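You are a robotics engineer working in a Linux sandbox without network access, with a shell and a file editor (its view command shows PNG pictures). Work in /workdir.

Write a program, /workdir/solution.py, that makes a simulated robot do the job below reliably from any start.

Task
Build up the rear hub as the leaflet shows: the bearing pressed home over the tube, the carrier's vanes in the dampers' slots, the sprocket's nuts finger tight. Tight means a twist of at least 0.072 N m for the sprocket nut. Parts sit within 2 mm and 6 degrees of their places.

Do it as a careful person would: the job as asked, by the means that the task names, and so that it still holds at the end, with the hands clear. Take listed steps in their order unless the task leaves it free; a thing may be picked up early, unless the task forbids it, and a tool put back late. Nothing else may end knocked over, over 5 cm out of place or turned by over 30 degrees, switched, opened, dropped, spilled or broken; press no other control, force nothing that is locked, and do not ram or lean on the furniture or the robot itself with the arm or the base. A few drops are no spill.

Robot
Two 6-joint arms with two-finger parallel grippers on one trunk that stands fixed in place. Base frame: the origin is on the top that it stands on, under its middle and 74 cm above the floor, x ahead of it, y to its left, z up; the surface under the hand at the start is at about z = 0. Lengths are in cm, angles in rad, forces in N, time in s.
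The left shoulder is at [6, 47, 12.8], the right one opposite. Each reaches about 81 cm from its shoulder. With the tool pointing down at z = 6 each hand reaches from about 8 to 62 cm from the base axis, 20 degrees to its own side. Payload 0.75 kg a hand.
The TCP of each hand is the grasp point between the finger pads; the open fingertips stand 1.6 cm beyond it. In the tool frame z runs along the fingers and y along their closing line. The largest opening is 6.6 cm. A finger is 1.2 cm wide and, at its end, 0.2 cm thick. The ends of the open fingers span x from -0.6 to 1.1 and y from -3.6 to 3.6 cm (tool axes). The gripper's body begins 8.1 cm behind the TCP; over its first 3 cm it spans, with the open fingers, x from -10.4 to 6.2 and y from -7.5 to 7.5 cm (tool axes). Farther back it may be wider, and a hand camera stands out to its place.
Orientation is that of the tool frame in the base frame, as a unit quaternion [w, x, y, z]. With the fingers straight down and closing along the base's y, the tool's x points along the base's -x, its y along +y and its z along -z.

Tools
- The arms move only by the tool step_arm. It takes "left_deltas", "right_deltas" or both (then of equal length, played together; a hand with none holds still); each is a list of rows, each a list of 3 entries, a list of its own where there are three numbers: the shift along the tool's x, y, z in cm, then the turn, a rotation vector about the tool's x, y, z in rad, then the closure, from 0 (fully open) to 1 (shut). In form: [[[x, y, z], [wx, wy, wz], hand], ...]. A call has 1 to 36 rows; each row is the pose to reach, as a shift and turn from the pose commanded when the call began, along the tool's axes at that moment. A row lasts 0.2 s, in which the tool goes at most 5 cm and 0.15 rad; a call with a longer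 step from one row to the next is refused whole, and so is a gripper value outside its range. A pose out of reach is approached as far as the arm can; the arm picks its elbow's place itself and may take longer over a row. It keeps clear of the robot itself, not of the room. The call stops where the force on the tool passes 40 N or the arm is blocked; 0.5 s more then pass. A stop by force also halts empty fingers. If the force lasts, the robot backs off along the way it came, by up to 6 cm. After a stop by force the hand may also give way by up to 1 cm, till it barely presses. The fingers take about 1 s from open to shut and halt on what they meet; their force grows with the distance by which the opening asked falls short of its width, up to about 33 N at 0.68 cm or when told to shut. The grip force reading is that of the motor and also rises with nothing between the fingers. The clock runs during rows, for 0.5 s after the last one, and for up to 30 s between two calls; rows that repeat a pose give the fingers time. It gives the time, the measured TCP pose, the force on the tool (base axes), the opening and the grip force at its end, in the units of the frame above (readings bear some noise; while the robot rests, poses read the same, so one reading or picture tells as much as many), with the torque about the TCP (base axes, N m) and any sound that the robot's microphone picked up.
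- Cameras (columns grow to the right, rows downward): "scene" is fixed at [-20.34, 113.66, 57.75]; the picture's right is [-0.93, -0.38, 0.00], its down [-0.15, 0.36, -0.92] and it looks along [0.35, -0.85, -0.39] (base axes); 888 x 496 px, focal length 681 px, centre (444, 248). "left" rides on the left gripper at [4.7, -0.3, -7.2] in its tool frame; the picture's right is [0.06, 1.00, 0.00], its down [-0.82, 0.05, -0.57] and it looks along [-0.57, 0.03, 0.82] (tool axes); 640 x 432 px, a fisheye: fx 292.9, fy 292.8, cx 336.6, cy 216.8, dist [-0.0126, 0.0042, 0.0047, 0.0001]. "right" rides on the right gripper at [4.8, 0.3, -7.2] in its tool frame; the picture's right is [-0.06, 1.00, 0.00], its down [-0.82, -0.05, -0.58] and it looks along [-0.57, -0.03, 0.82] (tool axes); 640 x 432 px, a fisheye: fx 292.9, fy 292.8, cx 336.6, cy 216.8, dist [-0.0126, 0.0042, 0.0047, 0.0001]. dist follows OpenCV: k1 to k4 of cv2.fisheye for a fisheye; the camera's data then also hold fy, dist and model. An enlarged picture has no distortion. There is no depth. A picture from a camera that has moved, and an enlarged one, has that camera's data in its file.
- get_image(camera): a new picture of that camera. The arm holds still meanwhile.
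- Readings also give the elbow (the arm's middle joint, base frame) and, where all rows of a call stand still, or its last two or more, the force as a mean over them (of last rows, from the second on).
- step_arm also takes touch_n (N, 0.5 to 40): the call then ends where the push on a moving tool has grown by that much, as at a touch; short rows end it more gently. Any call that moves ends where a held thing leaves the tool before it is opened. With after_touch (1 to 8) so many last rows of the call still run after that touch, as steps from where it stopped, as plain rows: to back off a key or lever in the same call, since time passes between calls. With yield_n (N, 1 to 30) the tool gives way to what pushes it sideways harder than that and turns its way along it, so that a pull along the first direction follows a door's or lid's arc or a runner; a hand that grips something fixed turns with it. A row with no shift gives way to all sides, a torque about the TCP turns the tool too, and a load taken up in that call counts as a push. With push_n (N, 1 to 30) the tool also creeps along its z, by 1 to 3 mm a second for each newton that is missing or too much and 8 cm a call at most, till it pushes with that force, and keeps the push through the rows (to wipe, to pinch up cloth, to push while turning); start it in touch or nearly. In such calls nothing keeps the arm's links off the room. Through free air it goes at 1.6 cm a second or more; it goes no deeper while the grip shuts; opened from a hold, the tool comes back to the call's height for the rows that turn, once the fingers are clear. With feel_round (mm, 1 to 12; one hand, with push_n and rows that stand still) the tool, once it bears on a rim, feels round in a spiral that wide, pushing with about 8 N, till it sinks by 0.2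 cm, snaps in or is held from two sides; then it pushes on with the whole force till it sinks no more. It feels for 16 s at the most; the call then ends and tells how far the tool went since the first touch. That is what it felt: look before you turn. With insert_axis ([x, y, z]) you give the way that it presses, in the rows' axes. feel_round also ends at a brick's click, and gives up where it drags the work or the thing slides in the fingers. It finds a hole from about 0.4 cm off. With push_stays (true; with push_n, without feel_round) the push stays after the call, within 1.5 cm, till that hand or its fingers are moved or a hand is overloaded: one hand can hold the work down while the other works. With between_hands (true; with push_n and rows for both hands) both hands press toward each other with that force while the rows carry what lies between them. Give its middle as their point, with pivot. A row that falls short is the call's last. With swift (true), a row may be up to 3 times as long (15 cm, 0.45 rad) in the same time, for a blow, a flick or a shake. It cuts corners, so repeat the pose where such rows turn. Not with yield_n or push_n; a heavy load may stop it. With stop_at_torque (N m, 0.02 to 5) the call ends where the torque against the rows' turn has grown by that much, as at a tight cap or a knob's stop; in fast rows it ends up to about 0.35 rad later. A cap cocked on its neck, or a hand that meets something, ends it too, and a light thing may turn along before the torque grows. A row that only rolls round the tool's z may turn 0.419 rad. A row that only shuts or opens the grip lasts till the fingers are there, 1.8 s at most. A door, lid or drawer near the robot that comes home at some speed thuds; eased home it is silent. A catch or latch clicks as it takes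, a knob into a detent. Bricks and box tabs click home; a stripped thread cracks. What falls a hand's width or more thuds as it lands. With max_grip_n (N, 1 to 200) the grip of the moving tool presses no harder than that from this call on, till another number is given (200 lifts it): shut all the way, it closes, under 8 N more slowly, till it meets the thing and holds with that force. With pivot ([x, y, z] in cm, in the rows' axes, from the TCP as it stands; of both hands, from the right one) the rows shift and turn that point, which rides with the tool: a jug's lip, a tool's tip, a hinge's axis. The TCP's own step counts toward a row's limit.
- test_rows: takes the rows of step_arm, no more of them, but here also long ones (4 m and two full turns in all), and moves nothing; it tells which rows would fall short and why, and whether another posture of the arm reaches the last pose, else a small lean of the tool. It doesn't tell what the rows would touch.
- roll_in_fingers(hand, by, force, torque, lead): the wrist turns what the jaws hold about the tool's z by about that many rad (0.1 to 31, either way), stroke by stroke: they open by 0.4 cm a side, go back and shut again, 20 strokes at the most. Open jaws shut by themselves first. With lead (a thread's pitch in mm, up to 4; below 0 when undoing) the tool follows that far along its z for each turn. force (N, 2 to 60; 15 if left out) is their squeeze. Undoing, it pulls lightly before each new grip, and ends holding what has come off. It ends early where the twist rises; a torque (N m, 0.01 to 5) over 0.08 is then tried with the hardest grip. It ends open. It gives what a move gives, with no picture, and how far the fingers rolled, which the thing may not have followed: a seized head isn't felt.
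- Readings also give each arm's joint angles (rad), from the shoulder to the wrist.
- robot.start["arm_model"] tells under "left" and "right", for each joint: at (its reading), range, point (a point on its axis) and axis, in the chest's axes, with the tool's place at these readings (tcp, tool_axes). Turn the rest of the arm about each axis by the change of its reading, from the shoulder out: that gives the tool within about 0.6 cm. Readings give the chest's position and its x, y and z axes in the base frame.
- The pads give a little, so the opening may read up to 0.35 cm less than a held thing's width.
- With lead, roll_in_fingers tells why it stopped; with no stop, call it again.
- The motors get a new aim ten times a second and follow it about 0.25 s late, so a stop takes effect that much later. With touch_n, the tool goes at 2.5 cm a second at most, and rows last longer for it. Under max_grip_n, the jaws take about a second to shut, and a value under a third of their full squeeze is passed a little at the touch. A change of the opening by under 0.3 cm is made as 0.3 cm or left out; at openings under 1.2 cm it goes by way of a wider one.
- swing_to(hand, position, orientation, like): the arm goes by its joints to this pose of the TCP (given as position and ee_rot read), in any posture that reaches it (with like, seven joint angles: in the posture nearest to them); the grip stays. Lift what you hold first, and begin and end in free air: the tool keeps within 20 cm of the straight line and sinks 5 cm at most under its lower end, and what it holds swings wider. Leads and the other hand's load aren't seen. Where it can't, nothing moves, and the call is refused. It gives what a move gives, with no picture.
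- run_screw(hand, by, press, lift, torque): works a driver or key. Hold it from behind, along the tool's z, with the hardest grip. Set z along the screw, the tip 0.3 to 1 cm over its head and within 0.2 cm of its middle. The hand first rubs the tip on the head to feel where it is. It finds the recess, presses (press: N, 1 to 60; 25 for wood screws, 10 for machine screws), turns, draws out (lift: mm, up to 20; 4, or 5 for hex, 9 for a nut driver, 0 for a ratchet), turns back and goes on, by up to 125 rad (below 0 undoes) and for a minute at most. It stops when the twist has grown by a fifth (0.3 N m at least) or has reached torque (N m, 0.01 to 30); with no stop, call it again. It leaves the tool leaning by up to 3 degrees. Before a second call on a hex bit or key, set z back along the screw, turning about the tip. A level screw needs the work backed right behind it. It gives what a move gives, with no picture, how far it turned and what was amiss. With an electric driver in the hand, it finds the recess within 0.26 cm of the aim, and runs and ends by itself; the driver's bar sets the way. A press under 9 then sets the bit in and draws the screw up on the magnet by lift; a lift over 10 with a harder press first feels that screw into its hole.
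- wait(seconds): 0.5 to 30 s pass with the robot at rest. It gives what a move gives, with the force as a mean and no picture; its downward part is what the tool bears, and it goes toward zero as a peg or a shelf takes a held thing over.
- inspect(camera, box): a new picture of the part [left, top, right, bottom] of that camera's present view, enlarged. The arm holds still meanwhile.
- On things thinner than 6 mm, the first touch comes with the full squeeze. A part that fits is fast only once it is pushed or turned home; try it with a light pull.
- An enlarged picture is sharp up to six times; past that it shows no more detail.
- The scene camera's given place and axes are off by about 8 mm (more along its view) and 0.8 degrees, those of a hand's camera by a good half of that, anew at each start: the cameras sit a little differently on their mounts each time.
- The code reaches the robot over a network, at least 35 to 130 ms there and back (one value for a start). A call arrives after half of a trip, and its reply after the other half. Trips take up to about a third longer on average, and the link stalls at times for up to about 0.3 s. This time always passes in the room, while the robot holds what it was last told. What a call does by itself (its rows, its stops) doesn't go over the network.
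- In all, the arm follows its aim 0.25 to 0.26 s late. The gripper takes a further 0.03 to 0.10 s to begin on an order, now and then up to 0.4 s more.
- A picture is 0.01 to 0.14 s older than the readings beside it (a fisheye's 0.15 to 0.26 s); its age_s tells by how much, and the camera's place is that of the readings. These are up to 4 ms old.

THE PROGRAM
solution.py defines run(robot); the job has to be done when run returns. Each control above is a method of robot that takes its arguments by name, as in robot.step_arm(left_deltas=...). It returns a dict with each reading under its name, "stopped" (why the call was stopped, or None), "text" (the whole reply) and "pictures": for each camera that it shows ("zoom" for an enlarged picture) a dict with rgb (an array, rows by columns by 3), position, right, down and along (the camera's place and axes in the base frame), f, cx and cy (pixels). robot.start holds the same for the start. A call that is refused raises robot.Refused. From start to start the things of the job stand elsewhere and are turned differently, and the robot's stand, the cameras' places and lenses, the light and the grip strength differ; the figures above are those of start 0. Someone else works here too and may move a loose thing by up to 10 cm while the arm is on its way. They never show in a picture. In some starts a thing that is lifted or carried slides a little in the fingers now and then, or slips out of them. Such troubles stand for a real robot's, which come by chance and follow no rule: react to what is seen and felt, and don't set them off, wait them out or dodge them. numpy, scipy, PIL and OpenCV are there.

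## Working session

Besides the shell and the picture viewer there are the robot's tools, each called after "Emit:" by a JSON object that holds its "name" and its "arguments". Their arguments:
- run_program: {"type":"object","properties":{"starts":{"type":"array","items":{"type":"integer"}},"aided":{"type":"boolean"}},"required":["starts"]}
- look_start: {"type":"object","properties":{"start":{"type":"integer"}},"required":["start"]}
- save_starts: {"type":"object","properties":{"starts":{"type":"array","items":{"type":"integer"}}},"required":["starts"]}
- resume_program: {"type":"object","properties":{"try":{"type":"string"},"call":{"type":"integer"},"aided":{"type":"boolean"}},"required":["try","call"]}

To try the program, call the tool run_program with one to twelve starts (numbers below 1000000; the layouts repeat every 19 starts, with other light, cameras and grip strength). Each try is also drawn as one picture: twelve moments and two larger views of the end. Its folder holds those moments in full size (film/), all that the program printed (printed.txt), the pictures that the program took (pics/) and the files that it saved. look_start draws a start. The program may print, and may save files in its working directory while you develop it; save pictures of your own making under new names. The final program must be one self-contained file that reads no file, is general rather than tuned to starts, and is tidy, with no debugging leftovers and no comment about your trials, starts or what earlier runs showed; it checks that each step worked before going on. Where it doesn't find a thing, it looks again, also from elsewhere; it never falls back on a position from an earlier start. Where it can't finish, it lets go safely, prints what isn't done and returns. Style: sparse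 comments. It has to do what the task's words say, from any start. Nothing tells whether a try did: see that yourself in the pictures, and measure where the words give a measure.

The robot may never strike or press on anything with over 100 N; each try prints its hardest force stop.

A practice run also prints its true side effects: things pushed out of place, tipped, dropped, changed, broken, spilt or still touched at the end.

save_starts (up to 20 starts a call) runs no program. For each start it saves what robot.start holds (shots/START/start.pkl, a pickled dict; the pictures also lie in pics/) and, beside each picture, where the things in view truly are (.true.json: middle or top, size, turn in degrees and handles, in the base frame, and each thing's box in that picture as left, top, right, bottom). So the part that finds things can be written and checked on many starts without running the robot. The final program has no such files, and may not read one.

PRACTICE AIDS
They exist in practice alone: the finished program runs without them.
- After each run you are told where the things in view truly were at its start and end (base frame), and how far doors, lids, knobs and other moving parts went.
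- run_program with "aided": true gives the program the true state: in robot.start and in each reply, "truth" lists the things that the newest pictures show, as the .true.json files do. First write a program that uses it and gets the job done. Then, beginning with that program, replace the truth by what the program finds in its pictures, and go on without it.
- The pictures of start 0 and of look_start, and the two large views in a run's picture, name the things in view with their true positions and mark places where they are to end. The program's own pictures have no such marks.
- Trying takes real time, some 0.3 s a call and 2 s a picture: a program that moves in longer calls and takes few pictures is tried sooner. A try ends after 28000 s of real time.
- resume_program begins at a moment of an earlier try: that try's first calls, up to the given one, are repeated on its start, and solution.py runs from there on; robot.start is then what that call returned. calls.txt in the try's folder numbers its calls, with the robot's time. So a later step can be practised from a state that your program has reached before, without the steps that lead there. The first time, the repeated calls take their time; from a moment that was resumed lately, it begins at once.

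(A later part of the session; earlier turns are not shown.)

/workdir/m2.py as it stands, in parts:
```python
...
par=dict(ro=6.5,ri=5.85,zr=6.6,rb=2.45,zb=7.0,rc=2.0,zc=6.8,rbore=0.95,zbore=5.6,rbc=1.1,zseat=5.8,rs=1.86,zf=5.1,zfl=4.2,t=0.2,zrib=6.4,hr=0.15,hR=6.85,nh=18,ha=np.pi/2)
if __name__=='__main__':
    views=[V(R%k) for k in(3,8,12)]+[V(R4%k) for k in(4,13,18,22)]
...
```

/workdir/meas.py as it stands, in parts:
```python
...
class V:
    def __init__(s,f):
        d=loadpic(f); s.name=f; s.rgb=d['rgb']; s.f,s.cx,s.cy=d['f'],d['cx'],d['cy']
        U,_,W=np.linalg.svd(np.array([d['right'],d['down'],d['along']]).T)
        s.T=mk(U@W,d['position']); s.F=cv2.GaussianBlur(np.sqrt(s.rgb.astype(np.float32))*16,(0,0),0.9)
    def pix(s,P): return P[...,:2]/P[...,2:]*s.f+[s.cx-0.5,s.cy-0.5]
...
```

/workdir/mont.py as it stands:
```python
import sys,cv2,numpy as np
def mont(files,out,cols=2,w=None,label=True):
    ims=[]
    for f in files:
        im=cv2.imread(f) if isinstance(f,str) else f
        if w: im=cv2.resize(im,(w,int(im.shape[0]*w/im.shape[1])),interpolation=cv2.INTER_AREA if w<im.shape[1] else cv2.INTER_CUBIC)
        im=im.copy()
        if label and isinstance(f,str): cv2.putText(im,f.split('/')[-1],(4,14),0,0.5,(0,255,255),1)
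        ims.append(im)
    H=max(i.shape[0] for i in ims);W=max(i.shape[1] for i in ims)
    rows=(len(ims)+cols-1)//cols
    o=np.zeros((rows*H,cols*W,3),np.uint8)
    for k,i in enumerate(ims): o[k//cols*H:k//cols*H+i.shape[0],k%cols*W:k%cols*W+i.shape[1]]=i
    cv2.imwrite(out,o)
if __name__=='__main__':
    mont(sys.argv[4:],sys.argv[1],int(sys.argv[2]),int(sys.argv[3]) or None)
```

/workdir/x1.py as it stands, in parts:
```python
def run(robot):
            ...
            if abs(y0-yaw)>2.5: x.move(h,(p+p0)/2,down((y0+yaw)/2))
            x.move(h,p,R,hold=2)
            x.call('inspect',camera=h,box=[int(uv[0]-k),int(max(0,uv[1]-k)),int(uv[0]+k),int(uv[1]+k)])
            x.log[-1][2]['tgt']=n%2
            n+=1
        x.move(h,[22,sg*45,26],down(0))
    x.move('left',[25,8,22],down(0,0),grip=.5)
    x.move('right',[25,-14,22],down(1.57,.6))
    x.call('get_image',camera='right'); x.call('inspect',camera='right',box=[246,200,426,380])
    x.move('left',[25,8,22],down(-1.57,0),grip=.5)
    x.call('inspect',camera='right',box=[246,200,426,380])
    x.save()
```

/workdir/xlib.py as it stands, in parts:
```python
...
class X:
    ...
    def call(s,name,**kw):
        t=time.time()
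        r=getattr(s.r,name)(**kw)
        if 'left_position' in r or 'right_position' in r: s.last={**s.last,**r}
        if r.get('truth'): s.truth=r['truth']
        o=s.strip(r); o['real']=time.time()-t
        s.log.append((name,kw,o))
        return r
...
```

View /workdir/tmp/a.png

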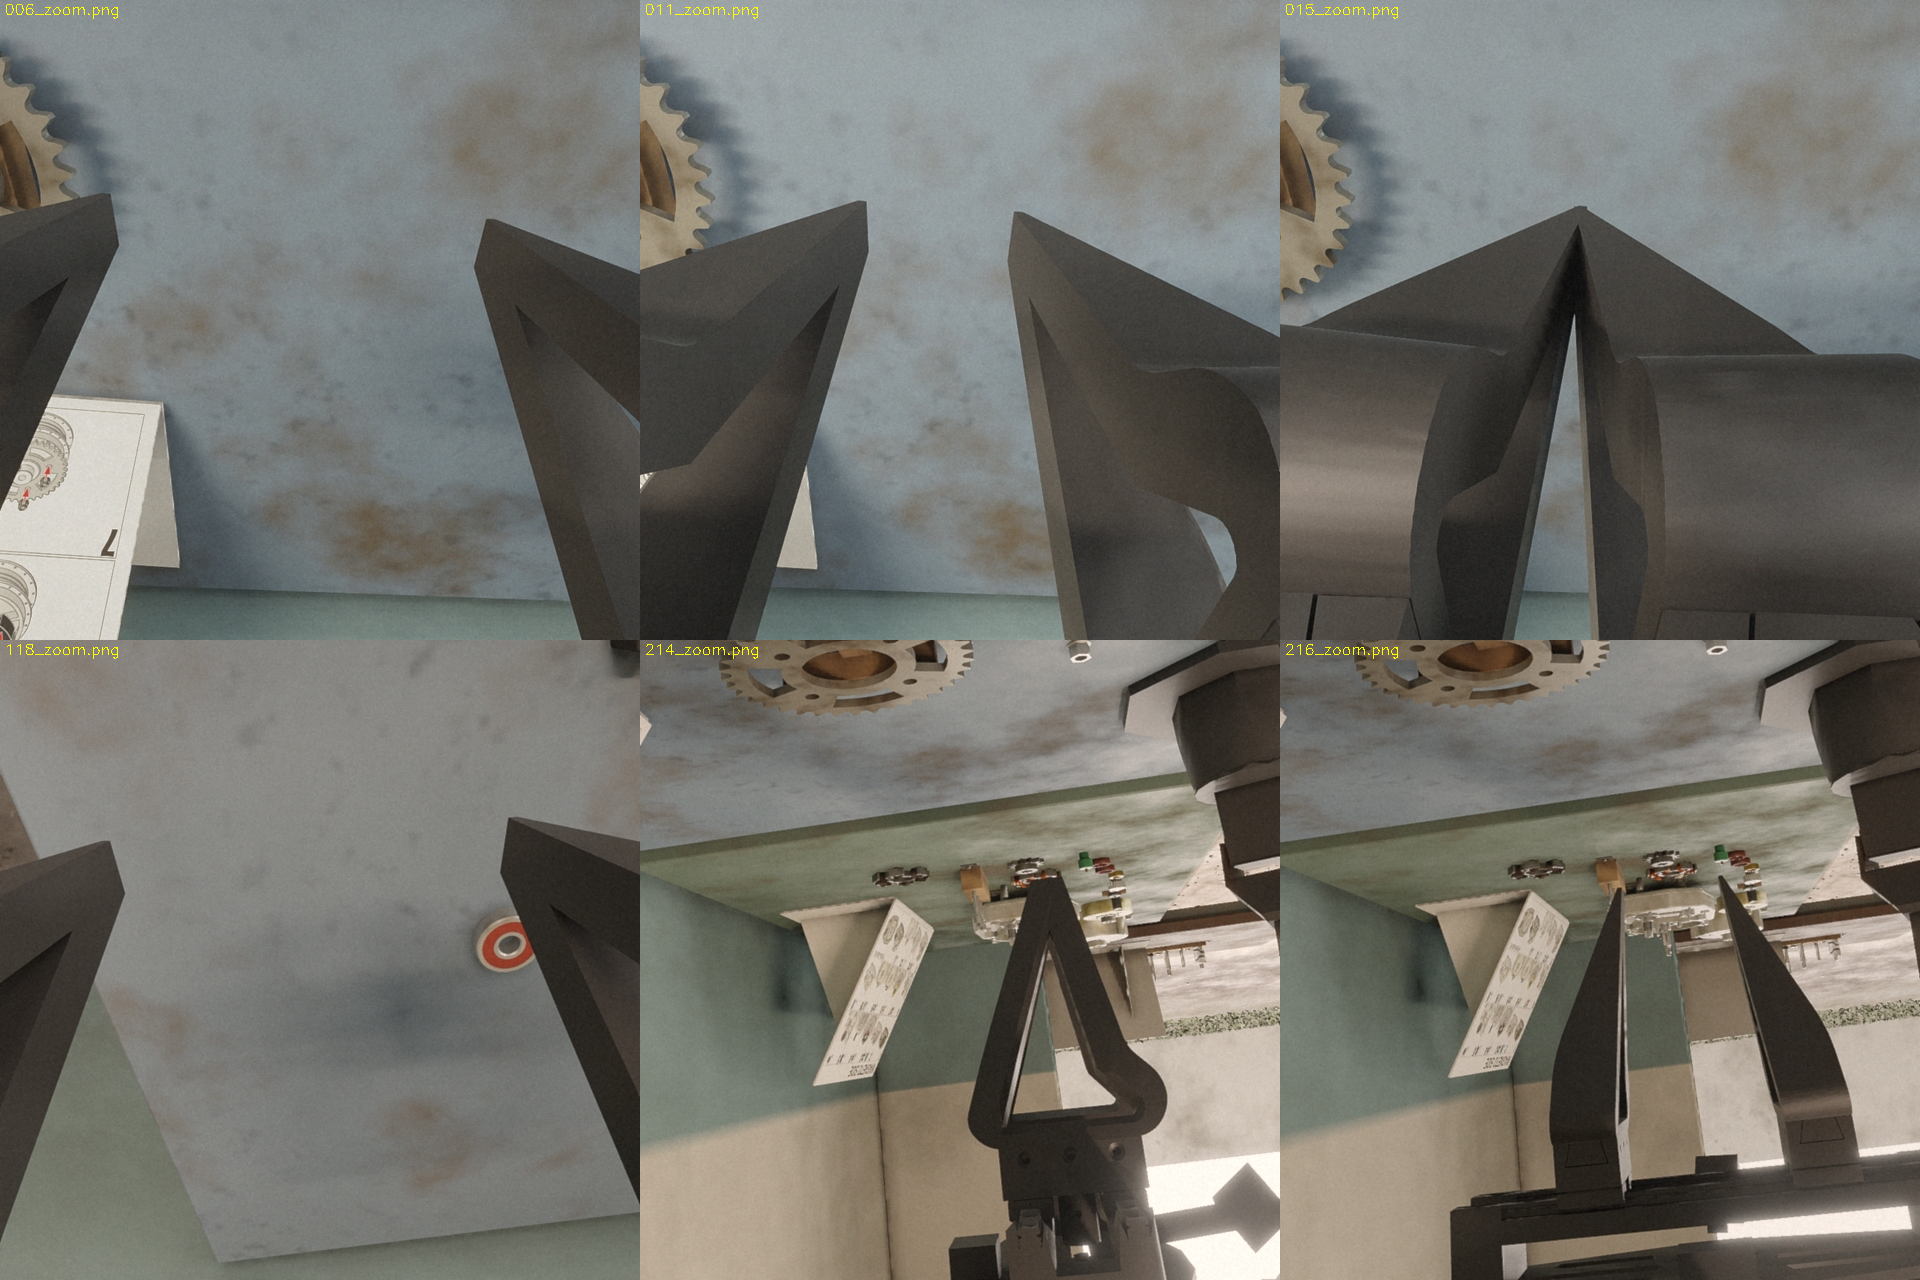

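```bash
cd /workdir; mkdir -p src; cat > src/a_geom.py <<'EOF'
"""Builds up a rear hub: tube, bearing, four dampers, carrier, sprocket, four nuts. Lengths in cm."""
import cv2
import numpy as np
from scipy.spatial.transform import Rotation

PI = np.pi
norm, inv = np.linalg.norm, np.linalg.inv


# ---------------------------------------------------------------- geometry

def rot(vector):
    return cv2.Rodrigues(np.array(vector, float))[0]


def rotvec(R):
    return Rotation.from_matrix(R[:3, :3]).as_rotvec()


def frame(p=(0, 0, 0), R=None):
    T = np.eye(4)
    T[:3, 3] = p
    if R is not None:
        T[:3, :3] = R
    return T


def upright(x=0.0, y=0.0, z=0.0, yaw=0.0):
    return frame((x, y, z), rot((0, 0, yaw)))


def nudge(d):
    return frame(d[3:], rot(d[:3]))


def offset(A, B):
    """Turn and shift that take frame A to frame B, in A's axes."""
    D = inv(A) @ B
    return np.r_[rotvec(D), D[:3, 3]]


def put(T, points):
    return np.asarray(points, float) @ T[:3, :3].T + T[:3, 3]


def wrap(angle, period=2 * PI):
    return (angle + period / 2) % period - period / 2


def heading(T):
    return np.arctan2(T[1, 0], T[0, 0])


def tilt(T):
    return np.arccos(min(1.0, T[2, 2]))


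def levelled(T, z=None):
    return upright(T[0, 3], T[1, 3], T[2, 3] if z is None else z, heading(T))


def apart(A, B):
    return norm(A[:2, 3] - B[:2, 3])


def polar(r, angle):
    return np.array([r * np.cos(angle), r * np.sin(angle)])


# ---------------------------------------------------------------- shapes of the parts

def arc(r, z, n, centre=(0, 0), span=PI):
    a = ((np.arange(n) + 0.5) / n * 2 - 1) * span
    return np.c_[centre[0] + r * np.cos(a), centre[1] + r * np.sin(a), 0 * a + z, -np.sin(a), np.cos(a), 0 * a]


def line(a, b, n):
    a, b = np.array(a, float), np.array(b, float)
    along = a + ((np.arange(n) + 0.5) / n)[:, None] * (b - a)
    return np.c_[along, np.tile((b - a) / norm(b - a), (n, 1))]


def around(edges, n, first=0.0):
    E = np.vstack(edges)
    turns = [rot((0, 0, first + 2 * PI * i / n)) for i in range(n)]
    return [np.c_[E[:, :3] @ R.T, E[:, 3:] @ R.T] for R in turns]


class Shape:
    """Edge samples (place, tangent), upright cylinders seen by their outline, and a height map."""
    CELL = 0.04

    def __init__(self, name, fold, radius, height, edges, relief, posts=()):
        self.name, self.fold, self.radius, self.height = name, fold, radius, height
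        self.edges, self.posts = np.vstack(edges), posts
        self.half = int(radius / self.CELL) + 6
        x, y = np.meshgrid(*[np.arange(-self.half, self.half + 1) * self.CELL] * 2, indexing='ij')
        self.relief = cv2.erode(relief(x, y, np.hypot(x, y)).astype(np.float32), np.ones((3, 3), np.uint8))

    def samples(self, eye):
        edges = [self.edges]
        for centre, r, z0, z1, n in self.posts:
            d = eye[:2] - centre
            if norm(d) > 1.5 * r:
                for side in (-1, 1):
                    xy = centre + polar(r, np.arctan2(d[1], d[0]) + side * np.arccos(r / norm(d)))
                    edges.append(line((*xy, z0), (*xy, z1), n))
        return np.vstack(edges)

    def hides(self, points, eye):
        ray = eye - points
        ray /= norm(ray, axis=1)[:, None]
        rise = np.maximum(ray[:, 2], 0.2)
        first = np.maximum(0.12, -points[:, 2] / rise)
        last = np.maximum(first, (self.height - points[:, 2]) / rise)
        t = first[:, None] + (last - first)[:, None] * np.linspace(0, 1, 28) ** 1.5
        Q = points[:, None] + ray[:, None] * t[..., None]
        i = np.clip(np.rint(Q[..., :2] / self.CELL).astype(int) + self.half, 0, 2 * self.half)
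        top = self.relief[i[..., 0], i[..., 1]]
        return ((top > 0) & (Q[..., 2] < top - 0.07)).any(1)


BOSS_TOP, SEAT, RIM, POCKET = 7.05, 5.85, 6.0, 4.6
PLATE, STEP, STUD_TOP, BOLT_CIRCLE = 2.3, 3.1, 4.4, 4.5
STUDS = [polar(BOLT_CIRCLE, PI / 4 + k * PI / 2) for k in range(4)]
DAMPER_AXIS = 3.85
DAMPER_BLOCK = np.array([(-1.36, 0.5), (1.87, 0.5), (1.6, 1.82), (1.03, 3.0), (0.42, 3.8), (-1.83, 1.56)])


def off_stud(x, y):
    return np.hypot(abs(x) - STUDS[0][0], abs(y) - STUDS[0][1])


def make_hub():
    edges = [arc(6.4, RIM, 72), arc(5.79, RIM, 72), arc(2.4, BOSS_TOP, 40), arc(1.95, BOSS_TOP, 36),
             arc(0.945, 5.7, 24), arc(1.1, SEAT, 16), arc(1.88, SEAT, 20), arc(7.2, 4.41, 72), arc(5.79, POCKET, 40)]
    edges += around([line((2.6, s, 5.94), (5.6, s, 5.94), 8) for s in (-0.245, 0.245)], 4, PI / 4)
    edges += around([arc(0.16, 4.41, 4, (6.82, 0))], 20)

    def relief(x, y, r):
        rib = np.minimum(abs(x - y), abs(x + y)) < 0.35
        return np.select([r < 0.95, r < 1.9, r < 2.4, (r < 5.8) & rib, r < 5.8, r < 6.4, r < 7.2],
                         [1, SEAT, BOSS_TOP, 5.95, POCKET, RIM, 4.4], 0)
    return Shape('hub', 4, 7.2, BOSS_TOP, edges, relief)


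def make_tube():
    edges = [arc(0.595, 4.8, 24), arc(0.725, 4.8, 16), arc(0.825, 4.7, 24), arc(0.825, 0.1, 20)]
    return Shape('tube', 0, 0.825, 4.8, edges, lambda x, y, r: ((r > 0.6) & (r < 0.825)) * 4.72,
                 [(np.zeros(2), 0.825, 0.2, 4.6, 16)])


def make_bearing():
    edges = [arc(1.545, 1.2, 48), arc(0.888, 1.2, 36), arc(1.84, 1.11, 36), arc(1.84, 0.06, 36), arc(0.595, 1.11, 20)]
    return Shape('bearing', 0, 1.85, 1.2, edges, lambda x, y, r: ((r > 0.6) & (r < 1.85)) * 1.15,
                 [(np.zeros(2), 1.84, 0.15, 1.05, 4)])


def make_damper():
    edges = []
    sides = list(zip(DAMPER_BLOCK, np.roll(DAMPER_BLOCK, -1, 0)))
    for flip in ((1, 1), (1, -1)):
        for a, b in sides:
            trim = 0.15 * (b - a) / norm(b - a)
            edges += [line((*(a + trim) * flip, z), (*(b - trim) * flip, z), int(norm(b - a) * 3.5) + 1)
                      for z in (0.06, 2.33)]

    def relief(x, y, r):
        block = np.all([(b[0] - a[0]) * (abs(y) - a[1]) > (b[1] - a[1]) * (x - a[0]) for a, b in sides], 0)
        return np.select([block, (abs(y) < 0.6) & (x > -1.05) & (x < 1.5)], [2.35, 0.4], 0)
    return Shape('damper', 1, 3.9, 2.4, edges, relief)


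def make_carrier():
    edges = [arc(6.4, PLATE - 0.1, 90), arc(6.4, 0.63, 72), arc(2.71, STEP, 32), arc(2.85, PLATE + 0.02, 32),
             arc(1.7, 4.6, 32), arc(1.8, STEP, 24), arc(0.63, 4.6, 24)]
    edges += [arc(r, z, 12, c) for c in STUDS for r, z in ((0.29, STUD_TOP), (0.39, PLATE))]
    posts = [(c, 0.39, PLATE + 0.1, STUD_TOP - 0.15, 9) for c in STUDS] + [(np.zeros(2), 1.8, STEP, 4.5, 5)]

    def relief(x, y, r):
        return np.select([r < 0.63, r < 1.8, r < 2.85, off_stud(x, y) < 0.39, r < 6.4],
                         [2, 4.55, STEP - 0.05, STUD_TOP - 0.05, PLATE - 0.05], 0)
    return Shape('carrier', 4, 6.4, 4.6, edges, relief, posts)


def make_sprocket():
    edges, w = [], 0.417
    for z, n in ((0.6, 2), (0.0, 1)):
        window = [arc(4.03, z, 4 * n, span=w), arc(5.98, z, 6 * n, span=w)]
        window += [line((*polar(4.1, s), z), (*polar(5.9, s), z), 3 * n) for s in (-w, w)]
        edges += [arc(2.895, z, 24 * n)] + around(window, 4) + [arc(0.455, z, 6 * n, c) for c in STUDS]
    edges += around([line((7.21, 0.29 * s, 0.6), (7.55, 0.11 * s, 0.6), 1) for s in (-1, 1)], 36)
    edges += around([line((6.905, -0.05, 0.6), (6.905, 0.05, 0.6), 1)], 36, PI / 36)

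    def relief(x, y, r):
        a = np.arctan2(y, x)
        window = (abs(wrap(a, PI / 2)) < w) & (r > 4.03) & (r < 5.98)
        rim = 6.9 + 0.7 * np.clip(1.15 - abs(wrap(a, PI / 18)) / 0.062, 0, 1)
        return ((r > 2.9) & (r < rim) & ~window & (off_stud(x, y) > 0.455)) * 0.6
    return Shape('sprocket', 4, 7.6, 0.6, edges, relief)


def make_nut():
    edges = [arc(0.428, 1.05, 30), arc(0.845, 0.1, 30)]
    edges += around([line((0.65, -0.32, 1.05), (0.65, 0.32, 1.05), 6), line((0.65, 0.375, 0.35), (0.65, 0.375, 1), 3)], 6)

    def relief(x, y, r):
        return np.select([r < 0.43, r * np.cos(wrap(np.arctan2(y, x), PI / 3)) < 0.65, r < 0.85], [0, 1.05, 0.1], 0)
    return Shape('nut', 6, 0.85, 1.05, edges, relief)


HUB, TUBE, BEARING, DAMPER = make_hub(), make_tube(), make_bearing(), make_damper()
CARRIER, SPROCKET, NUT = make_carrier(), make_sprocket(), make_nut()
EOF
cat > src/b_view.py <<'EOF'


# ---------------------------------------------------------------- pictures

class View:
    """One picture. Poses in it are in the camera's frame; `told` is where the camera is said to be."""

    def __init__(self, picture):
        self.rgb = picture['rgb']
        self.size = np.array(self.rgb.shape[1::-1])
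        self.f = np.array([picture['f'], picture.get('fy', picture['f'])])
        self.centre = np.array([picture['cx'], picture['cy']]) - 0.5
        self.dist = picture['dist'] if picture.get('model') == 'fisheye' else None
        U, _, V = np.linalg.svd(np.array([picture['right'], picture['down'], picture['along']]).T)
        self.told = self.pose = frame(picture['position'], U @ V)
        tone = np.sqrt(self.rgb.astype(np.float32))
        self.tone = cv2.GaussianBlur(tone * float(180 / max(np.percentile(tone[::8, ::8], 75), 6)), (0, 0), 0.9)
        self.free = np.ones(self.rgb.shape[:2], np.uint8)
        if self.dist is not None:
            v, u = np.indices(self.free.shape)
            self.free[np.hypot(u - self.centre[0], v - self.centre[1]) > 1.06 * self.f[0]] = 0

    def pixels(self, P):
        if self.dist is None:
            return P[..., :2] / np.maximum(P[..., 2:], 0.1) * self.f + self.centre
        r = norm(P[..., :2], axis=-1, keepdims=True) + 1e-9
        theta = np.minimum(np.arctan2(r, P[..., 2:]), 1.5)
        return P[..., :2] / r * theta * np.polyval([*self.dist[::-1], 1], theta ** 2) * self.f + self.centre

    def rays(self, uv):
        xy = (np.asarray(uv, float) - self.centre) / self.f
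        if self.dist is not None:
            r = theta = norm(xy, axis=-1, keepdims=True) + 1e-9
            for _ in range(4):
                theta = r / np.polyval([*self.dist[::-1], 1], theta ** 2)
            return np.concatenate([xy / r * np.sin(theta), np.cos(theta)], -1)
        return np.concatenate([xy, np.ones_like(xy[..., :1])], -1)

    def shows(self, uv):
        i = np.clip(np.rint(uv).astype(int), 0, self.size - 1)
        return (uv > 3).all(-1) & (uv < self.size - 4).all(-1) & (self.free[i[..., 1], i[..., 0]] > 0)

    def block(self, points, margin=3):
        uv = np.clip(self.pixels(points), -3000, 3000).astype(np.int32)
        hull = cv2.convexHull(uv)
        cv2.fillConvexPoly(self.free, hull, 0)
        cv2.polylines(self.free, [hull], True, 0, 2 * margin)

    def outline(self, shape, C, others=()):
        """The visible edge samples of a shape at C: places on the shape, pixels, unit normals."""
        eye = inv(C)[:3, 3]
        E = shape.samples(eye)
        uv = self.pixels(put(C, E[:, :3]))
        keep = self.shows(uv)
        E, uv = E[keep], uv[keep]
        keep = ~shape.hides(E[:, :3], eye)
        for other, D in others:
            keep &= ~other.hides(put(inv(D) @ C, E[:, :3]), inv(D)[:3, 3])
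        E, uv = E[keep], uv[keep]
        t = self.pixels(put(C, E[:, :3] + 0.01 * E[:, 3:])) - uv
        t /= norm(t, axis=1)[:, None] + 1e-12
        return E[:, :3], uv, t[:, ::-1] * (-1, 1)

    def edges(self, uv, normal, reach):
        """For each sample, how far along its normal the likeliest edge lies, and how strong it is."""
        k = np.arange(-int(2 * reach + 2), int(2 * reach + 2) + 1.0)
        profile = 0
        for side in (-1.5, 0, 1.5):
            q = uv[:, None] + normal[:, None] * k[:, None] + side * normal[:, None, ::-1] * (1, -1)
            profile = profile + cv2.remap(self.tone, q.astype(np.float32), None, cv2.INTER_LINEAR,
                                          borderMode=cv2.BORDER_REPLICATE) / 3
        g = norm(profile[:, 2:] - profile[:, :-2], axis=2)
        a, b, c, k = g[:, :-2], g[:, 1:-1], g[:, 2:], k[2:-2]
        merit = np.minimum(b, 25) ** 0.7 * ((b > a) & (b >= c)) * np.exp(-0.5 * (k / reach) ** 2)
        i, j = np.arange(len(g)), merit.argmax(1)
        a, b, c = a[i, j], b[i, j], c[i, j]
        shift = k[j] + np.clip(0.5 * (a - c) / np.minimum(a - 2 * b + c, -1e-6), -1, 1)
        return shift, np.clip((b - 3) / 9, 0, 1) * (merit[i, j] > 0)

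    def slopes(self, C, P, uv, normal):
        """How the samples move along their normals with a turn and shift of the shape."""
        g = np.stack([((self.pixels(put(C, P + 0.01 * e)) - uv) * normal).sum(1) / 0.01 for e in np.eye(3)], 1)
        return np.c_[np.cross(P, g), g]

    def fit(self, shape, C, expected, sigma, others=(), reaches=(7, 5, 3, 2, 1.5)):
        """Settles the shape's edges on the picture's, with `expected` +- `sigma` as what is known before."""
        prior = np.diag(1 / np.square(sigma))
        for reach in reaches:
            P, uv, normal = self.outline(shape, C, others)
            if len(P) < 12:
                return Match(C, 0.0, 0, prior * 0)
            shift, strength = self.edges(uv, normal, reach)
            J, step, known = self.slopes(C, P, uv, normal), np.zeros(6), offset(C, expected)
            for scale in (1.0, 0.6, 0.35, 0.3):
                w = strength / (1 + ((shift - J @ step) / (scale * reach)) ** 2)
                w = w / (0.25 + 0.004 * len(P))
                info = J.T @ (J * w[:, None])
                step = np.linalg.solve(info + prior, J.T @ (w * shift) + prior @ known)
            C = C @ nudge(step)
        agree = strength * np.exp(-0.5 * ((shift - J @ step) / 0.9) ** 2)
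        return Match(C, float(agree.mean()), len(P), info)

    def seek(self, shape, C, spread, turns=(0.0,), others=(), count=2):
        """The likeliest poses within `spread` of C, found by sliding the outline over the picture."""
        middle = put(C, (0, 0, shape.height))
        px = norm(self.pixels(middle + (0.1, 0, 0)) - self.pixels(middle)) * 10
        cell = max(1.0, px * min(0.17, shape.radius / 9), px * spread / 40)
        n = int(np.ceil(spread * px / cell))
        maps, found = self.edge_maps(cell), []
        maps = np.pad(maps, ((0, 0), (n, n + 2), (n, n + 2)))
        for turn in turns:
            D = C @ upright(yaw=turn)
            _, uv, normal = self.outline(shape, D, others)
            if len(uv) < 12:
                continue
            kinds = np.rint(np.arctan2(normal[:, 1], normal[:, 0]) / PI * 8).astype(int) % 8
            votes = np.zeros((2 * n + 1, 2 * n + 1), np.float32)
            for (u, v), kind in zip(np.rint((uv + 0.5) / cell - 0.5).astype(int), kinds):
                votes += maps[kind, v:v + 2 * n + 1, u:u + 2 * n + 1]
            for _ in range(count):
                v, u = np.unravel_index(votes.argmax(), votes.shape)
                ray = self.rays(self.pixels(middle) + (np.array([u, v]) - n) * cell)
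                there = ray * (middle @ C[:3, 2]) / min(ray @ C[:3, 2], -0.05)
                found.append((votes[v, u] / len(uv), frame(there - middle) @ D))
                cv2.circle(votes, (int(u), int(v)), 3, -1e6, -1)
        found.sort(key=lambda entry: -entry[0])
        return [D for _, D in found[:count]]

    def edge_maps(self, cell):
        small = cv2.resize(self.tone, None, fx=1 / cell, fy=1 / cell, interpolation=cv2.INTER_AREA)
        free = cv2.resize(self.free, small.shape[1::-1], interpolation=cv2.INTER_NEAREST)
        gx, gy = cv2.Sobel(small, -1, 1, 0) / 8, cv2.Sobel(small, -1, 0, 1) / 8
        maps = np.array([norm(gx * float(np.cos(a)) + gy * float(np.sin(a)), axis=2) for a in np.arange(8) * PI / 8])
        top = maps.max(0)
        maps = (maps / (top + 1e-6)) ** 4 * top / (top + 5) * free
        maps -= 0.7 * maps.mean(0)
        return np.array([cv2.GaussianBlur(m, (0, 0), 0.7) for m in maps])


class Match:
    def __init__(self, pose, score, samples, info):
        self.pose, self.score, self.samples, self.info = pose, score, samples, info
EOF
cat > dev.py <<'EOF'
import os
os.environ.setdefault('OMP_NUM_THREADS','1'); os.environ.setdefault('OPENBLAS_NUM_THREADS','1')
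import glob, json, pickle
for _f in sorted(glob.glob('/workdir/src/[a-y]_*.py')): exec(compile(open(_f).read(),_f,'exec'))
from mont import mont
np.set_printoptions(suppress=True,linewidth=170,precision=3)
def loadpic(f):
    d=json.load(open(f.replace('.png','.json'))); d['rgb']=cv2.imread(f)[:,:,::-1].copy(); return d
def loadlog(d):
    L=pickle.load(open(d+'/log.pkl','rb')); fs=sorted(f for f in glob.glob(d+'/pics/*.png') if not os.path.basename(f).startswith('000')); k=0; last={}; out=[]
    for n,kw,r in L:
        if 'left_position' in r: last=r
        if n in('inspect','get_image'): out.append((fs[k],kw,r,last)); k+=1
    return L,out
def overlay(v,items,col=(0,255,0)):
    im=v.rgb[:,:,::-1].copy()
    for sh,C in items:
        for u in v.outline(sh,C,[o for o in items if o[1] is not C])[1]: cv2.circle(im,(int(round(u[0])),int(round(u[1]))),1,col,-1)
    return im
def tool_of(r,h):
    q=r[h+'_ee_rot']; return frame(r[h+'_position'],Rotation.from_quat([q[1],q[2],q[3],q[0]]).as_matrix())
EOF
cat > c1.py <<'EOF'
from dev import *
import time
data={}
for s in(6,12,17):
    d=f'runs/006_start{s}'; L,pics=loadlog(d)
    tr={t['name']:t for t in L[0][2]['truth']}
    W={k:upright(*tr[n]['centre'][:2],z,np.radians(tr[n]['yaw'])) for k,n,z in(('hub','rear wheel hub',0),('sprocket','rear sprocket',2.2),('carrier','sprocket carrier',0))}
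    rows=[]; ims=[]; t0=time.time()
    for f,kw,r,last in pics:
        if 'tgt' not in r: continue
        h=kw['camera']; sh=[HUB,SPROCKET if h=='left' else CARRIER][r['tgt']]
        v=View(loadpic(f)); C0=inv(v.told)@W[sh.name]
        best=max((v.fit(sh,C,C,[.08,.08,.08,2,2,2],reaches=(10,7,5,3,2,1.5,1.5)) for C in v.seek(sh,C0,3.0)),key=lambda m:m.score)
        rows.append(dict(h=h,name=sh.name,C=best.pose,score=best.score,n=best.samples,info=best.info,told=v.told,q=np.array(last[h+'_joint angles']),tool=tool_of(last,h),f=f,force=last[h+'_contact_force']))
        ims.append(overlay(v,[(sh,best.pose)]))
    print(s,time.time()-t0,np.round([r['score'] for r in rows],2))
    data[s]=dict(rows=rows,W=W,model=L[0][2]['arm_model'],chest=L[0][2]['chest position'])
pickle.dump(data,open('tmp/cal.pkl','wb'))
mont(ims[::6],'tmp/a.png',4,400)
EOF
python3 c1.py
```

```text
6 4.38522481918335 [0.76 0.88 0.72 0.92 0.78 0.92 0.77 0.89 0.78 0.85 0.69 0.91 0.75 0.91 0.73 0.92 0.72 0.84 0.72 0.89 0.76 0.9  0.76 0.93 0.74 0.9  0.68 0.81 0.74 0.9  0.68 0.9  0.64
 0.86 0.74 0.92 0.69 0.73 0.27 0.73 0.66 0.77 0.79 0.75 0.74 0.73 0.72 0.75 0.77 0.77 0.85 0.73 0.82 0.75 0.79 0.76 0.78 0.75 0.73 0.74 0.75 0.76 0.84 0.76 0.79 0.8
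 0.8  0.76 0.82 0.78 0.8  0.79]
12 3.842236280441284 [0.74 0.82 0.68 0.86 0.75 0.83 0.68 0.86 0.75 0.86 0.73 0.9  0.7  0.91 0.71 0.87 0.69 0.83 0.7  0.86 0.72 0.94 0.71 0.93 0.73 0.93 0.68 0.91 0.72 0.87 0.73 0.83 0.71
 0.85 0.69 0.83 0.24 0.83 0.8  0.8  0.27 0.8  0.73 0.82 0.28 0.74 0.77 0.78 0.26 0.84 0.26 0.79 0.81 0.8  0.82 0.82 0.64 0.8  0.29 0.81 0.82 0.8  0.81 0.71 0.28 0.78
 0.81 0.81 0.25 0.79 0.8  0.8 ]
17 3.5931451320648193 [0.23 0.78 0.67 0.79 0.21 0.85 0.26 0.88 0.65 0.82 0.62 0.89 0.2  0.8  0.2  0.79 0.23 0.88 0.71 0.85 0.6  0.79 0.63 0.76 0.64 0.81 0.24 0.73 0.71 0.76 0.21 0.71 0.23
 0.79 0.22 0.89 0.24 0.77 0.22 0.77 0.73 0.75 0.77 0.16 0.82 0.8  0.23 0.79 0.19 0.79 0.21 0.79 0.22 0.79 0.21 0.18 0.79 0.8  0.2  0.77 0.2  0.79 0.19 0.76 0.83 0.8
 0.83 0.79 0.21 0.82 0.77 0.77]
```

```bash
cd /workdir; cat > c2.py <<'EOF'
from dev import *
data=pickle.load(open('tmp/cal.pkl','rb')); ims=[]
for s in (12,17):
    for r in [r for r in data[s]['rows'] if r['score']<.5][::4][:3]:
        v=View(loadpic(r['f'])); C0=inv(v.told)@data[s]['W']['hub']
        ims.append(overlay(v,[(HUB,r['C'])]))
mont(ims,'tmp/a.png',3,500)
EOF
python3 c2.py
```

```text
(no output)
```

View /workdir/tmp/a.png

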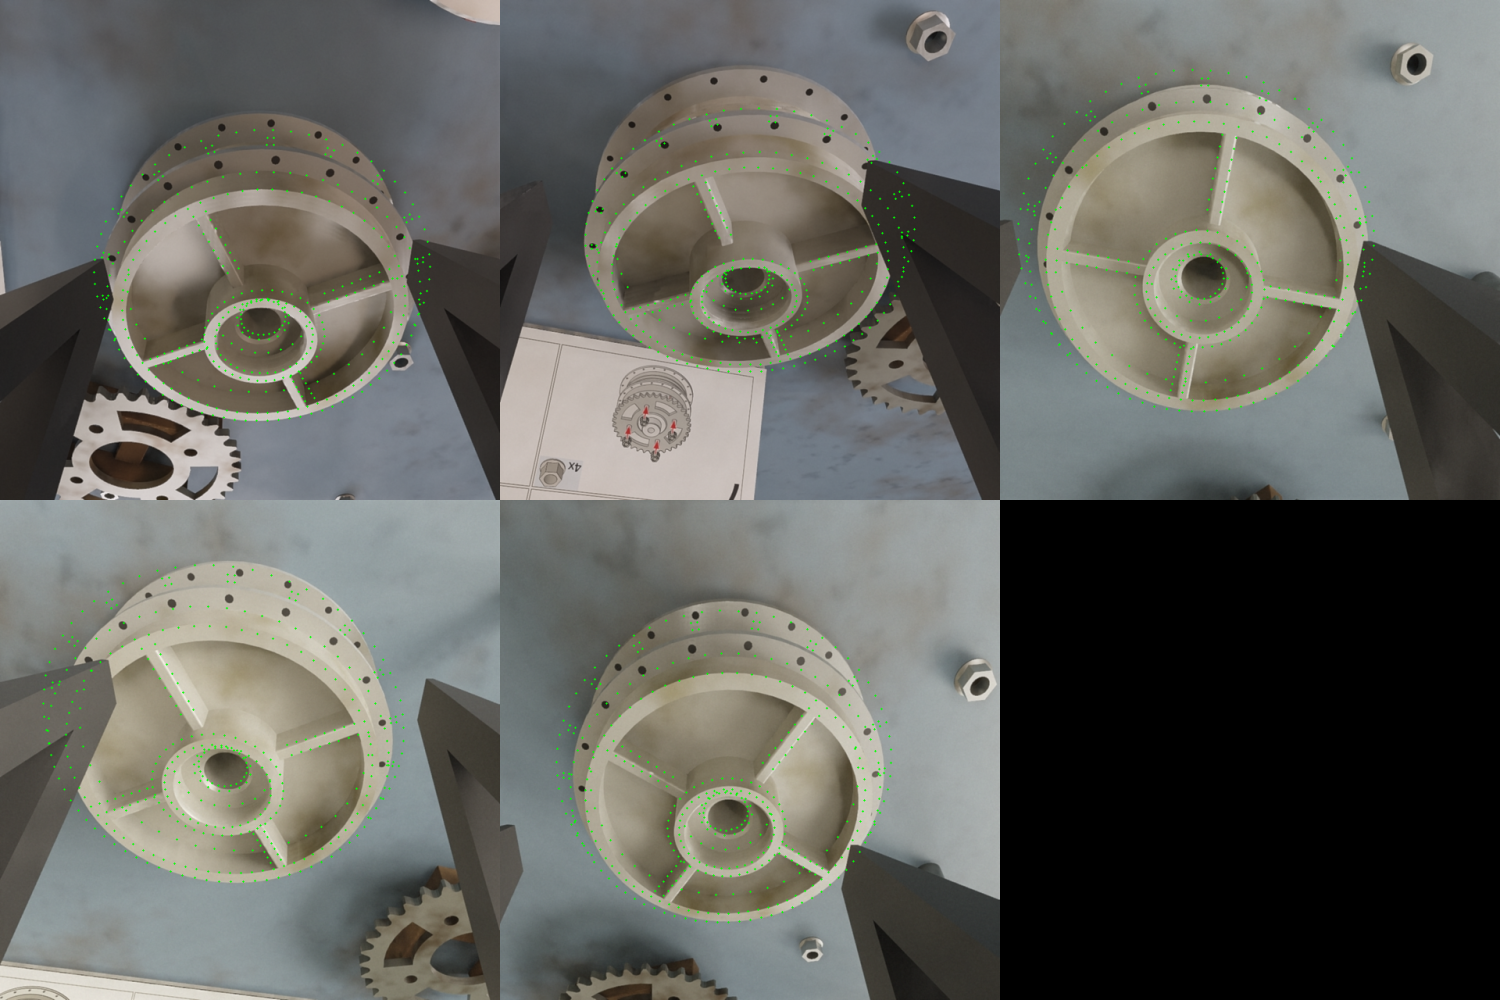

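```bash
cd /workdir; sed -i 's/for C in v.seek(sh,C0,3.0))/for k in (.94,1,1.05,1.1) for C in v.seek(sh,frame(C0[:3,3]*(k-1))@C0,3.0))/' c1.py; python3 c1.py | cut -c1-60 | grep -v '^ '; cat > c3.py <<'EOF'
from dev import *
from scipy.optimize import least_squares
import sys
data=pickle.load(open('tmp/cal.pkl','rb'))
J=[0,1,3,4,5,6]
def chain(m,q,chest):
    T=frame(chest); out=[]
    for j in J:
        a=np.array(m['axis'][j]); a=a/norm(a); p=np.array(m['point'][j]); R=rot(a*(q[j]-m['at'][j]))
        out.append((T[:3,:3]@a,put(T,p))); T=T@frame(p-R@p,R)
    U,_,V=np.linalg.svd(np.array(m['tool_axes']).T)
    return out,T@frame(m['tcp'],U@V)
def torque(ax,tool):
    mass=[(0.5,(ax[1][1]+ax[2][1])/2,2),(0.6,(ax[2][1]+ax[4][1])/2,3),(0.6,put(tool,(0,0,-13)),6)]
    return np.array([sum(m*9.81*np.cross((c-p)/100,[0,0,-1])@a for m,c,n in mass if i<n) for i,(a,p) in enumerate(ax)])
def twist(ax,dq):
    T=np.eye(4)
    for (a,p),d in zip(ax,dq): R=rot(a*d); T=T@frame(p-R@p,R)
    return T
def run(s,h,use,verbose=True):
    D=data[s]; rows=[r for r in D['rows'] if r['h']==h and r['score']>.55]
    for r in rows:
        r['ax'],r['fk']=chain(D['model'][h],r['q'],D['chest']); r['tau']=torque(r['ax'],r['fk'])
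    names=sorted({r['name'] for r in rows})
    blocks=dict(q=[.1]*6,k=[.05]*6,cam=[.02]*3+[.6]*3,base=[.03]*3+[1]*3,sgn=[.05]*6,gain=[.05]*6,obj=[1e-4,1e-4,.005,.03,.03,.03]*2,wpos=[1]*3,tr=[.1]*3)
    sig=np.concatenate([blocks[k] for k in use]); 
    def unpack(x):
        o={k:np.zeros(len(v)) for k,v in blocks.items()}; i=0
        for k in use: o[k]=x[i:i+len(blocks[k])]; i+=len(blocks[k])
        return o
    def errs(x):
        o=unpack(x); E=[]
        for r in rows:
            dq=o['q']+o['k']*r['tau']+o['sgn']*np.tanh(r['tau']*30)+o['gain']*r['q'][J]
            cam=nudge(o['base'])@twist(r['ax'],dq)@r['told']@nudge(o['cam'])
            W=D['W'][r['name']]@nudge(o['obj'][6*names.index(r['name']):][:6])
            E.append(offset(cam@r['C']@frame((0,0,3)),W@frame((0,0,3))))
        return np.array(E)
    sc=np.array([.003,.003,.003,.03,.03,.03])
    o=least_squares(lambda x:np.r_[(errs(x)/sc).ravel(),x/sig],np.zeros(len(sig)),loss='soft_l1',f_scale=2,x_scale=sig)
    E=errs(o.x); print(s,h,len(rows),use,'rms deg',np.degrees(E[:,:3].std(0)).round(2),'cm',E[:,3:].std(0).round(3))
    if verbose:
        for k in use:
            v=unpack(o.x)[k]
            if k in('cam','base'): print('     ',k,np.degrees(v[:3]).round(2),v[3:].round(2))
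            elif k!='obj': print('     ',k,np.degrees(v).round(2))
    return rows,E
if __name__=='__main__':
    for use in(['q','cam','obj'],['q','k','cam','obj'],['q','k','cam','base','obj'],['q','k','gain','cam','base','obj']):
        for s,h in((6,'left'),(17,'right')): rows,E=run(s,h,use)
    print(np.array([offset(r['fk'],r['tool']) for r in rows]).std(0), np.array([offset(r['tool'],r['told']) for r in rows]).std(0))
EOF
python3 c3.py
```

```text
6 10.802539825439453 [0.76 0.88 0.72 0.92 0.78 0.92 0.77 0.8
12 11.512608528137207 [0.74 0.82 0.68 0.86 0.75 0.83 0.68 0.
17 10.19439148902893 [0.72 0.78 0.67 0.79 0.64 0.85 0.7  0.8
6 left 36 ['q', 'cam', 'obj'] rms deg [0.05 0.05 0.06] cm [0.021 0.019 0.015]
      q [-0.64  0.    0.05  0.63  0.97 -1.39]
      cam [ 0.28 -0.3  -0.11] [ 0.47  0.02 -0.3 ]
17 right 35 ['q', 'cam', 'obj'] rms deg [0.63 0.62 0.21] cm [0.236 0.215 0.441]
      q [-0.34 -0.66  0.29  4.51 -2.74  1.89]
      cam [ 0.08  0.96 -0.27] [ 0.18 -0.17 -0.27]
6 left 36 ['q', 'k', 'cam', 'obj'] rms deg [0.04 0.06 0.06] cm [0.021 0.021 0.011]
      q [-0.64  0.18 -0.56  0.63  0.9  -1.51]
      k [ 0.   -0.03  0.23 -0.65 -0.07  0.  ]
      cam [ 0.27 -0.23 -0.22] [ 0.46  0.04 -0.33]
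17 right 35 ['q', 'k', 'cam', 'obj'] rms deg [0.64 0.62 0.21] cm [0.225 0.208 0.426]
      q [-0.37 -1.26 -1.19  4.52 -2.75  1.84]
      k [ 0.    0.07  0.68  0.65 -1.01 -0.  ]
      cam [ 0.11  0.9  -0.18] [ 0.19 -0.17 -0.25]
6 left 36 ['q', 'k', 'cam', 'base', 'obj'] rms deg [0.03 0.03 0.06] cm [0.016 0.02  0.012]
      q [-0.5   0.14 -0.4   0.65  0.96 -1.49]
      k [-0.    0.    0.2   0.09 -0.16  0.  ]
      cam [ 0.3  -0.25 -0.23] [ 0.46  0.04 -0.34]
      base [-0.14 -0.18 -0.32] [0.16 0.1  0.05]
17 right 35 ['q', 'k', 'cam', 'base', 'obj'] rms deg [0.57 0.59 0.19] cm [0.235 0.217 0.433]
      q [-0.23 -0.53 -1.99  4.36 -2.71  1.12]
      k [ 0.   -0.    0.75 -0.01 -0.8  -0.  ]
      cam [0.07 0.52 0.15] [ 0.25 -0.18 -0.18]
      base [ 0.09  0.4  -0.79] [-0.27 -0.32  0.19]
6 left 36 ['q', 'k', 'gain', 'cam', 'base', 'obj'] rms deg [0.03 0.03 0.05] cm [0.015 0.019 0.013]
      q [-0.56 -0.02 -0.13  0.65  1.18 -1.47]
      k [ 0.    0.03  0.14 -1.   -0.24  0.  ]
      gain [ 0.03 -0.15 -0.07 -0.48 -0.11 -0.  ]
      cam [ 0.3  -0.25 -0.21] [ 0.46  0.04 -0.34]
      base [-0.16 -0.19 -0.34] [0.17 0.07 0.02]
17 right 35 ['q', 'k', 'gain', 'cam', 'base', 'obj'] rms deg [0.5  0.5  0.18] cm [0.228 0.211 0.364]
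      q [-0.48 -3.33 -0.52  4.34 -1.36  1.27]
      k [ 0.    0.72  0.15 -0.23 -1.48 -0.  ]
      gain [ 0.17 -2.81 -0.12 -0.13 -0.55  0.05]
      cam [0.09 0.58 0.08] [ 0.26 -0.2  -0.17]
      base [ 0.1   0.41 -0.76] [-0.26 -0.22 -0.1 ]
[0.001 0.001 0.001 0.027 0.029 0.034] [0.001 0.001 0.001 0.123 0.066 0.049]
```

```bash
cd /workdir; cat > c4.py <<'EOF'
from c3 import *
for s in(6,12,17):
    for h in('left','right'):
        rows,E=run(s,h,['q','cam','obj'])
        e=norm(E[:,3:],axis=1); print('    median',np.median(e).round(3),'outliers',[(r['f'][-12:-9],r['name'],round(r['score'],2),round(x,2)) for r,x in zip(rows,e) if x>.1])
        print('    tool->cam',np.mean([(inv(r['tool'])@r['told'])[:3,3] for r in rows],0),np.std([(inv(r['tool'])@r['told'])[:3,3] for r in rows],0))
print(np.array([np.r_[(inv(r['tool'])@r['told'])[:3,3],offset(r['fk'],r['tool'])] for r in rows])[:12])
EOF
python3 c4.py
```

```text
6 left 36 ['q', 'cam', 'obj'] rms deg [0.05 0.05 0.06] cm [0.021 0.019 0.015]
      q [-0.64  0.    0.05  0.63  0.97 -1.39]
      cam [ 0.28 -0.3  -0.11] [ 0.47  0.02 -0.3 ]
    median 0.024 outliers []
    tool->cam [ 4.746 -0.302 -7.202] [0.026 0.023 0.018]
6 right 36 ['q', 'cam', 'obj'] rms deg [0.05 0.1  0.05] cm [0.013 0.018 0.021]
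      q [-1.06 -0.29  0.12  2.19  1.02  2.82]
      cam [0.51 0.18 0.67] [0.15 0.26 0.22]
    median 0.029 outliers []
    tool->cam [ 4.763  0.19  -7.096] [0.074 0.041 0.019]
12 left 36 ['q', 'cam', 'obj'] rms deg [0.13 0.07 0.04] cm [0.019 0.023 0.022]
      q [-0.21  0.1   0.05  1.81 -1.22 -0.39]
      cam [-0.35  0.21 -0.06] [ 0.12 -0.16 -0.  ]
    median 0.029 outliers []
    tool->cam [ 4.719 -0.29  -7.226] [0.031 0.032 0.02 ]
12 right 36 ['q', 'cam', 'obj'] rms deg [0.08 0.07 0.05] cm [0.034 0.029 0.039]
      q [ 0.15 -0.03 -0.12 -0.28  0.32 -3.26]
      cam [-0.02  0.56 -0.23] [-0.31  0.23 -1.19]
    median 0.026 outliers [('143', 'hub', 0.73, np.float64(0.26)), ('157', 'hub', 0.73, np.float64(0.12)), ('175', 'hub', 0.7, np.float64(0.1)), ('179', 'hub', 0.77, np.float64(0.1))]
    tool->cam [ 4.627  0.268 -7.002] [0.073 0.12  0.029]
17 left 36 ['q', 'cam', 'obj'] rms deg [0.03 0.03 0.02] cm [0.013 0.015 0.015]
      q [-0.67  0.02  0.03  1.14  0.69 -1.08]
      cam [-0.29 -0.07 -0.12] [ 0.82  0.26 -1.67]
    median 0.023 outliers []
    tool->cam [ 4.406 -0.286 -6.74 ] [0.036 0.03  0.018]
17 right 35 ['q', 'cam', 'obj'] rms deg [0.63 0.62 0.21] cm [0.236 0.215 0.441]
      q [-0.34 -0.66  0.29  4.51 -2.74  1.89]
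      cam [ 0.08  0.96 -0.27] [ 0.18 -0.17 -0.27]
    median 0.056 outliers [('135', 'carrier', 0.77, np.float64(0.3)), ('148', 'hub', 0.77, np.float64(0.1)), ('155', 'carrier', 0.8, np.float64(0.11)), ('163', 'hub', 0.81, np.float64(2.42)), ('180', 'carrier', 0.76, np.float64(0.11)), ('194', 'carrier', 0.79, np.float64(2.17)), ('207', 'hub', 0.83, np.float64(0.11)), ('215', 'hub', 0.77, np.float64(0.14))]
    tool->cam [ 4.792  0.183 -7.057] [0.123 0.066 0.049]
[[ 4.932  0.268 -7.101  0.    -0.001  0.001 -0.004  0.017  0.015]
 [ 4.573  0.269 -7.049  0.001 -0.001  0.    -0.044  0.045  0.029]
 [ 4.857  0.138 -7.078 -0.001 -0.002 -0.    -0.029  0.031 -0.044]
 [ 4.674  0.14  -7.095 -0.    -0.001 -0.    -0.028 -0.039  0.022]
 [ 4.746  0.148 -7.049 -0.001 -0.001 -0.001  0.011 -0.044 -0.032]
 [ 4.57   0.308 -7.096 -0.001 -0.001 -0.002 -0.071  0.017  0.02 ]
 [ 4.904  0.237 -7.012  0.002  0.     0.002  0.059 -0.028 -0.051]
 [ 4.887  0.126 -7.065 -0.001  0.     0.001 -0.034  0.004 -0.026]
 [ 4.825  0.146 -7.012 -0.002 -0.     0.001 -0.025 -0.032 -0.062]
 [ 4.869  0.12  -7.054  0.002  0.     0.002  0.    -0.054 -0.013]
 [ 4.923  0.223 -7.095 -0.    -0.001  0.001  0.03   0.002  0.028]
 [ 4.57   0.214 -7.038  0.    -0.     0.002 -0.054  0.057  0.044]]
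```

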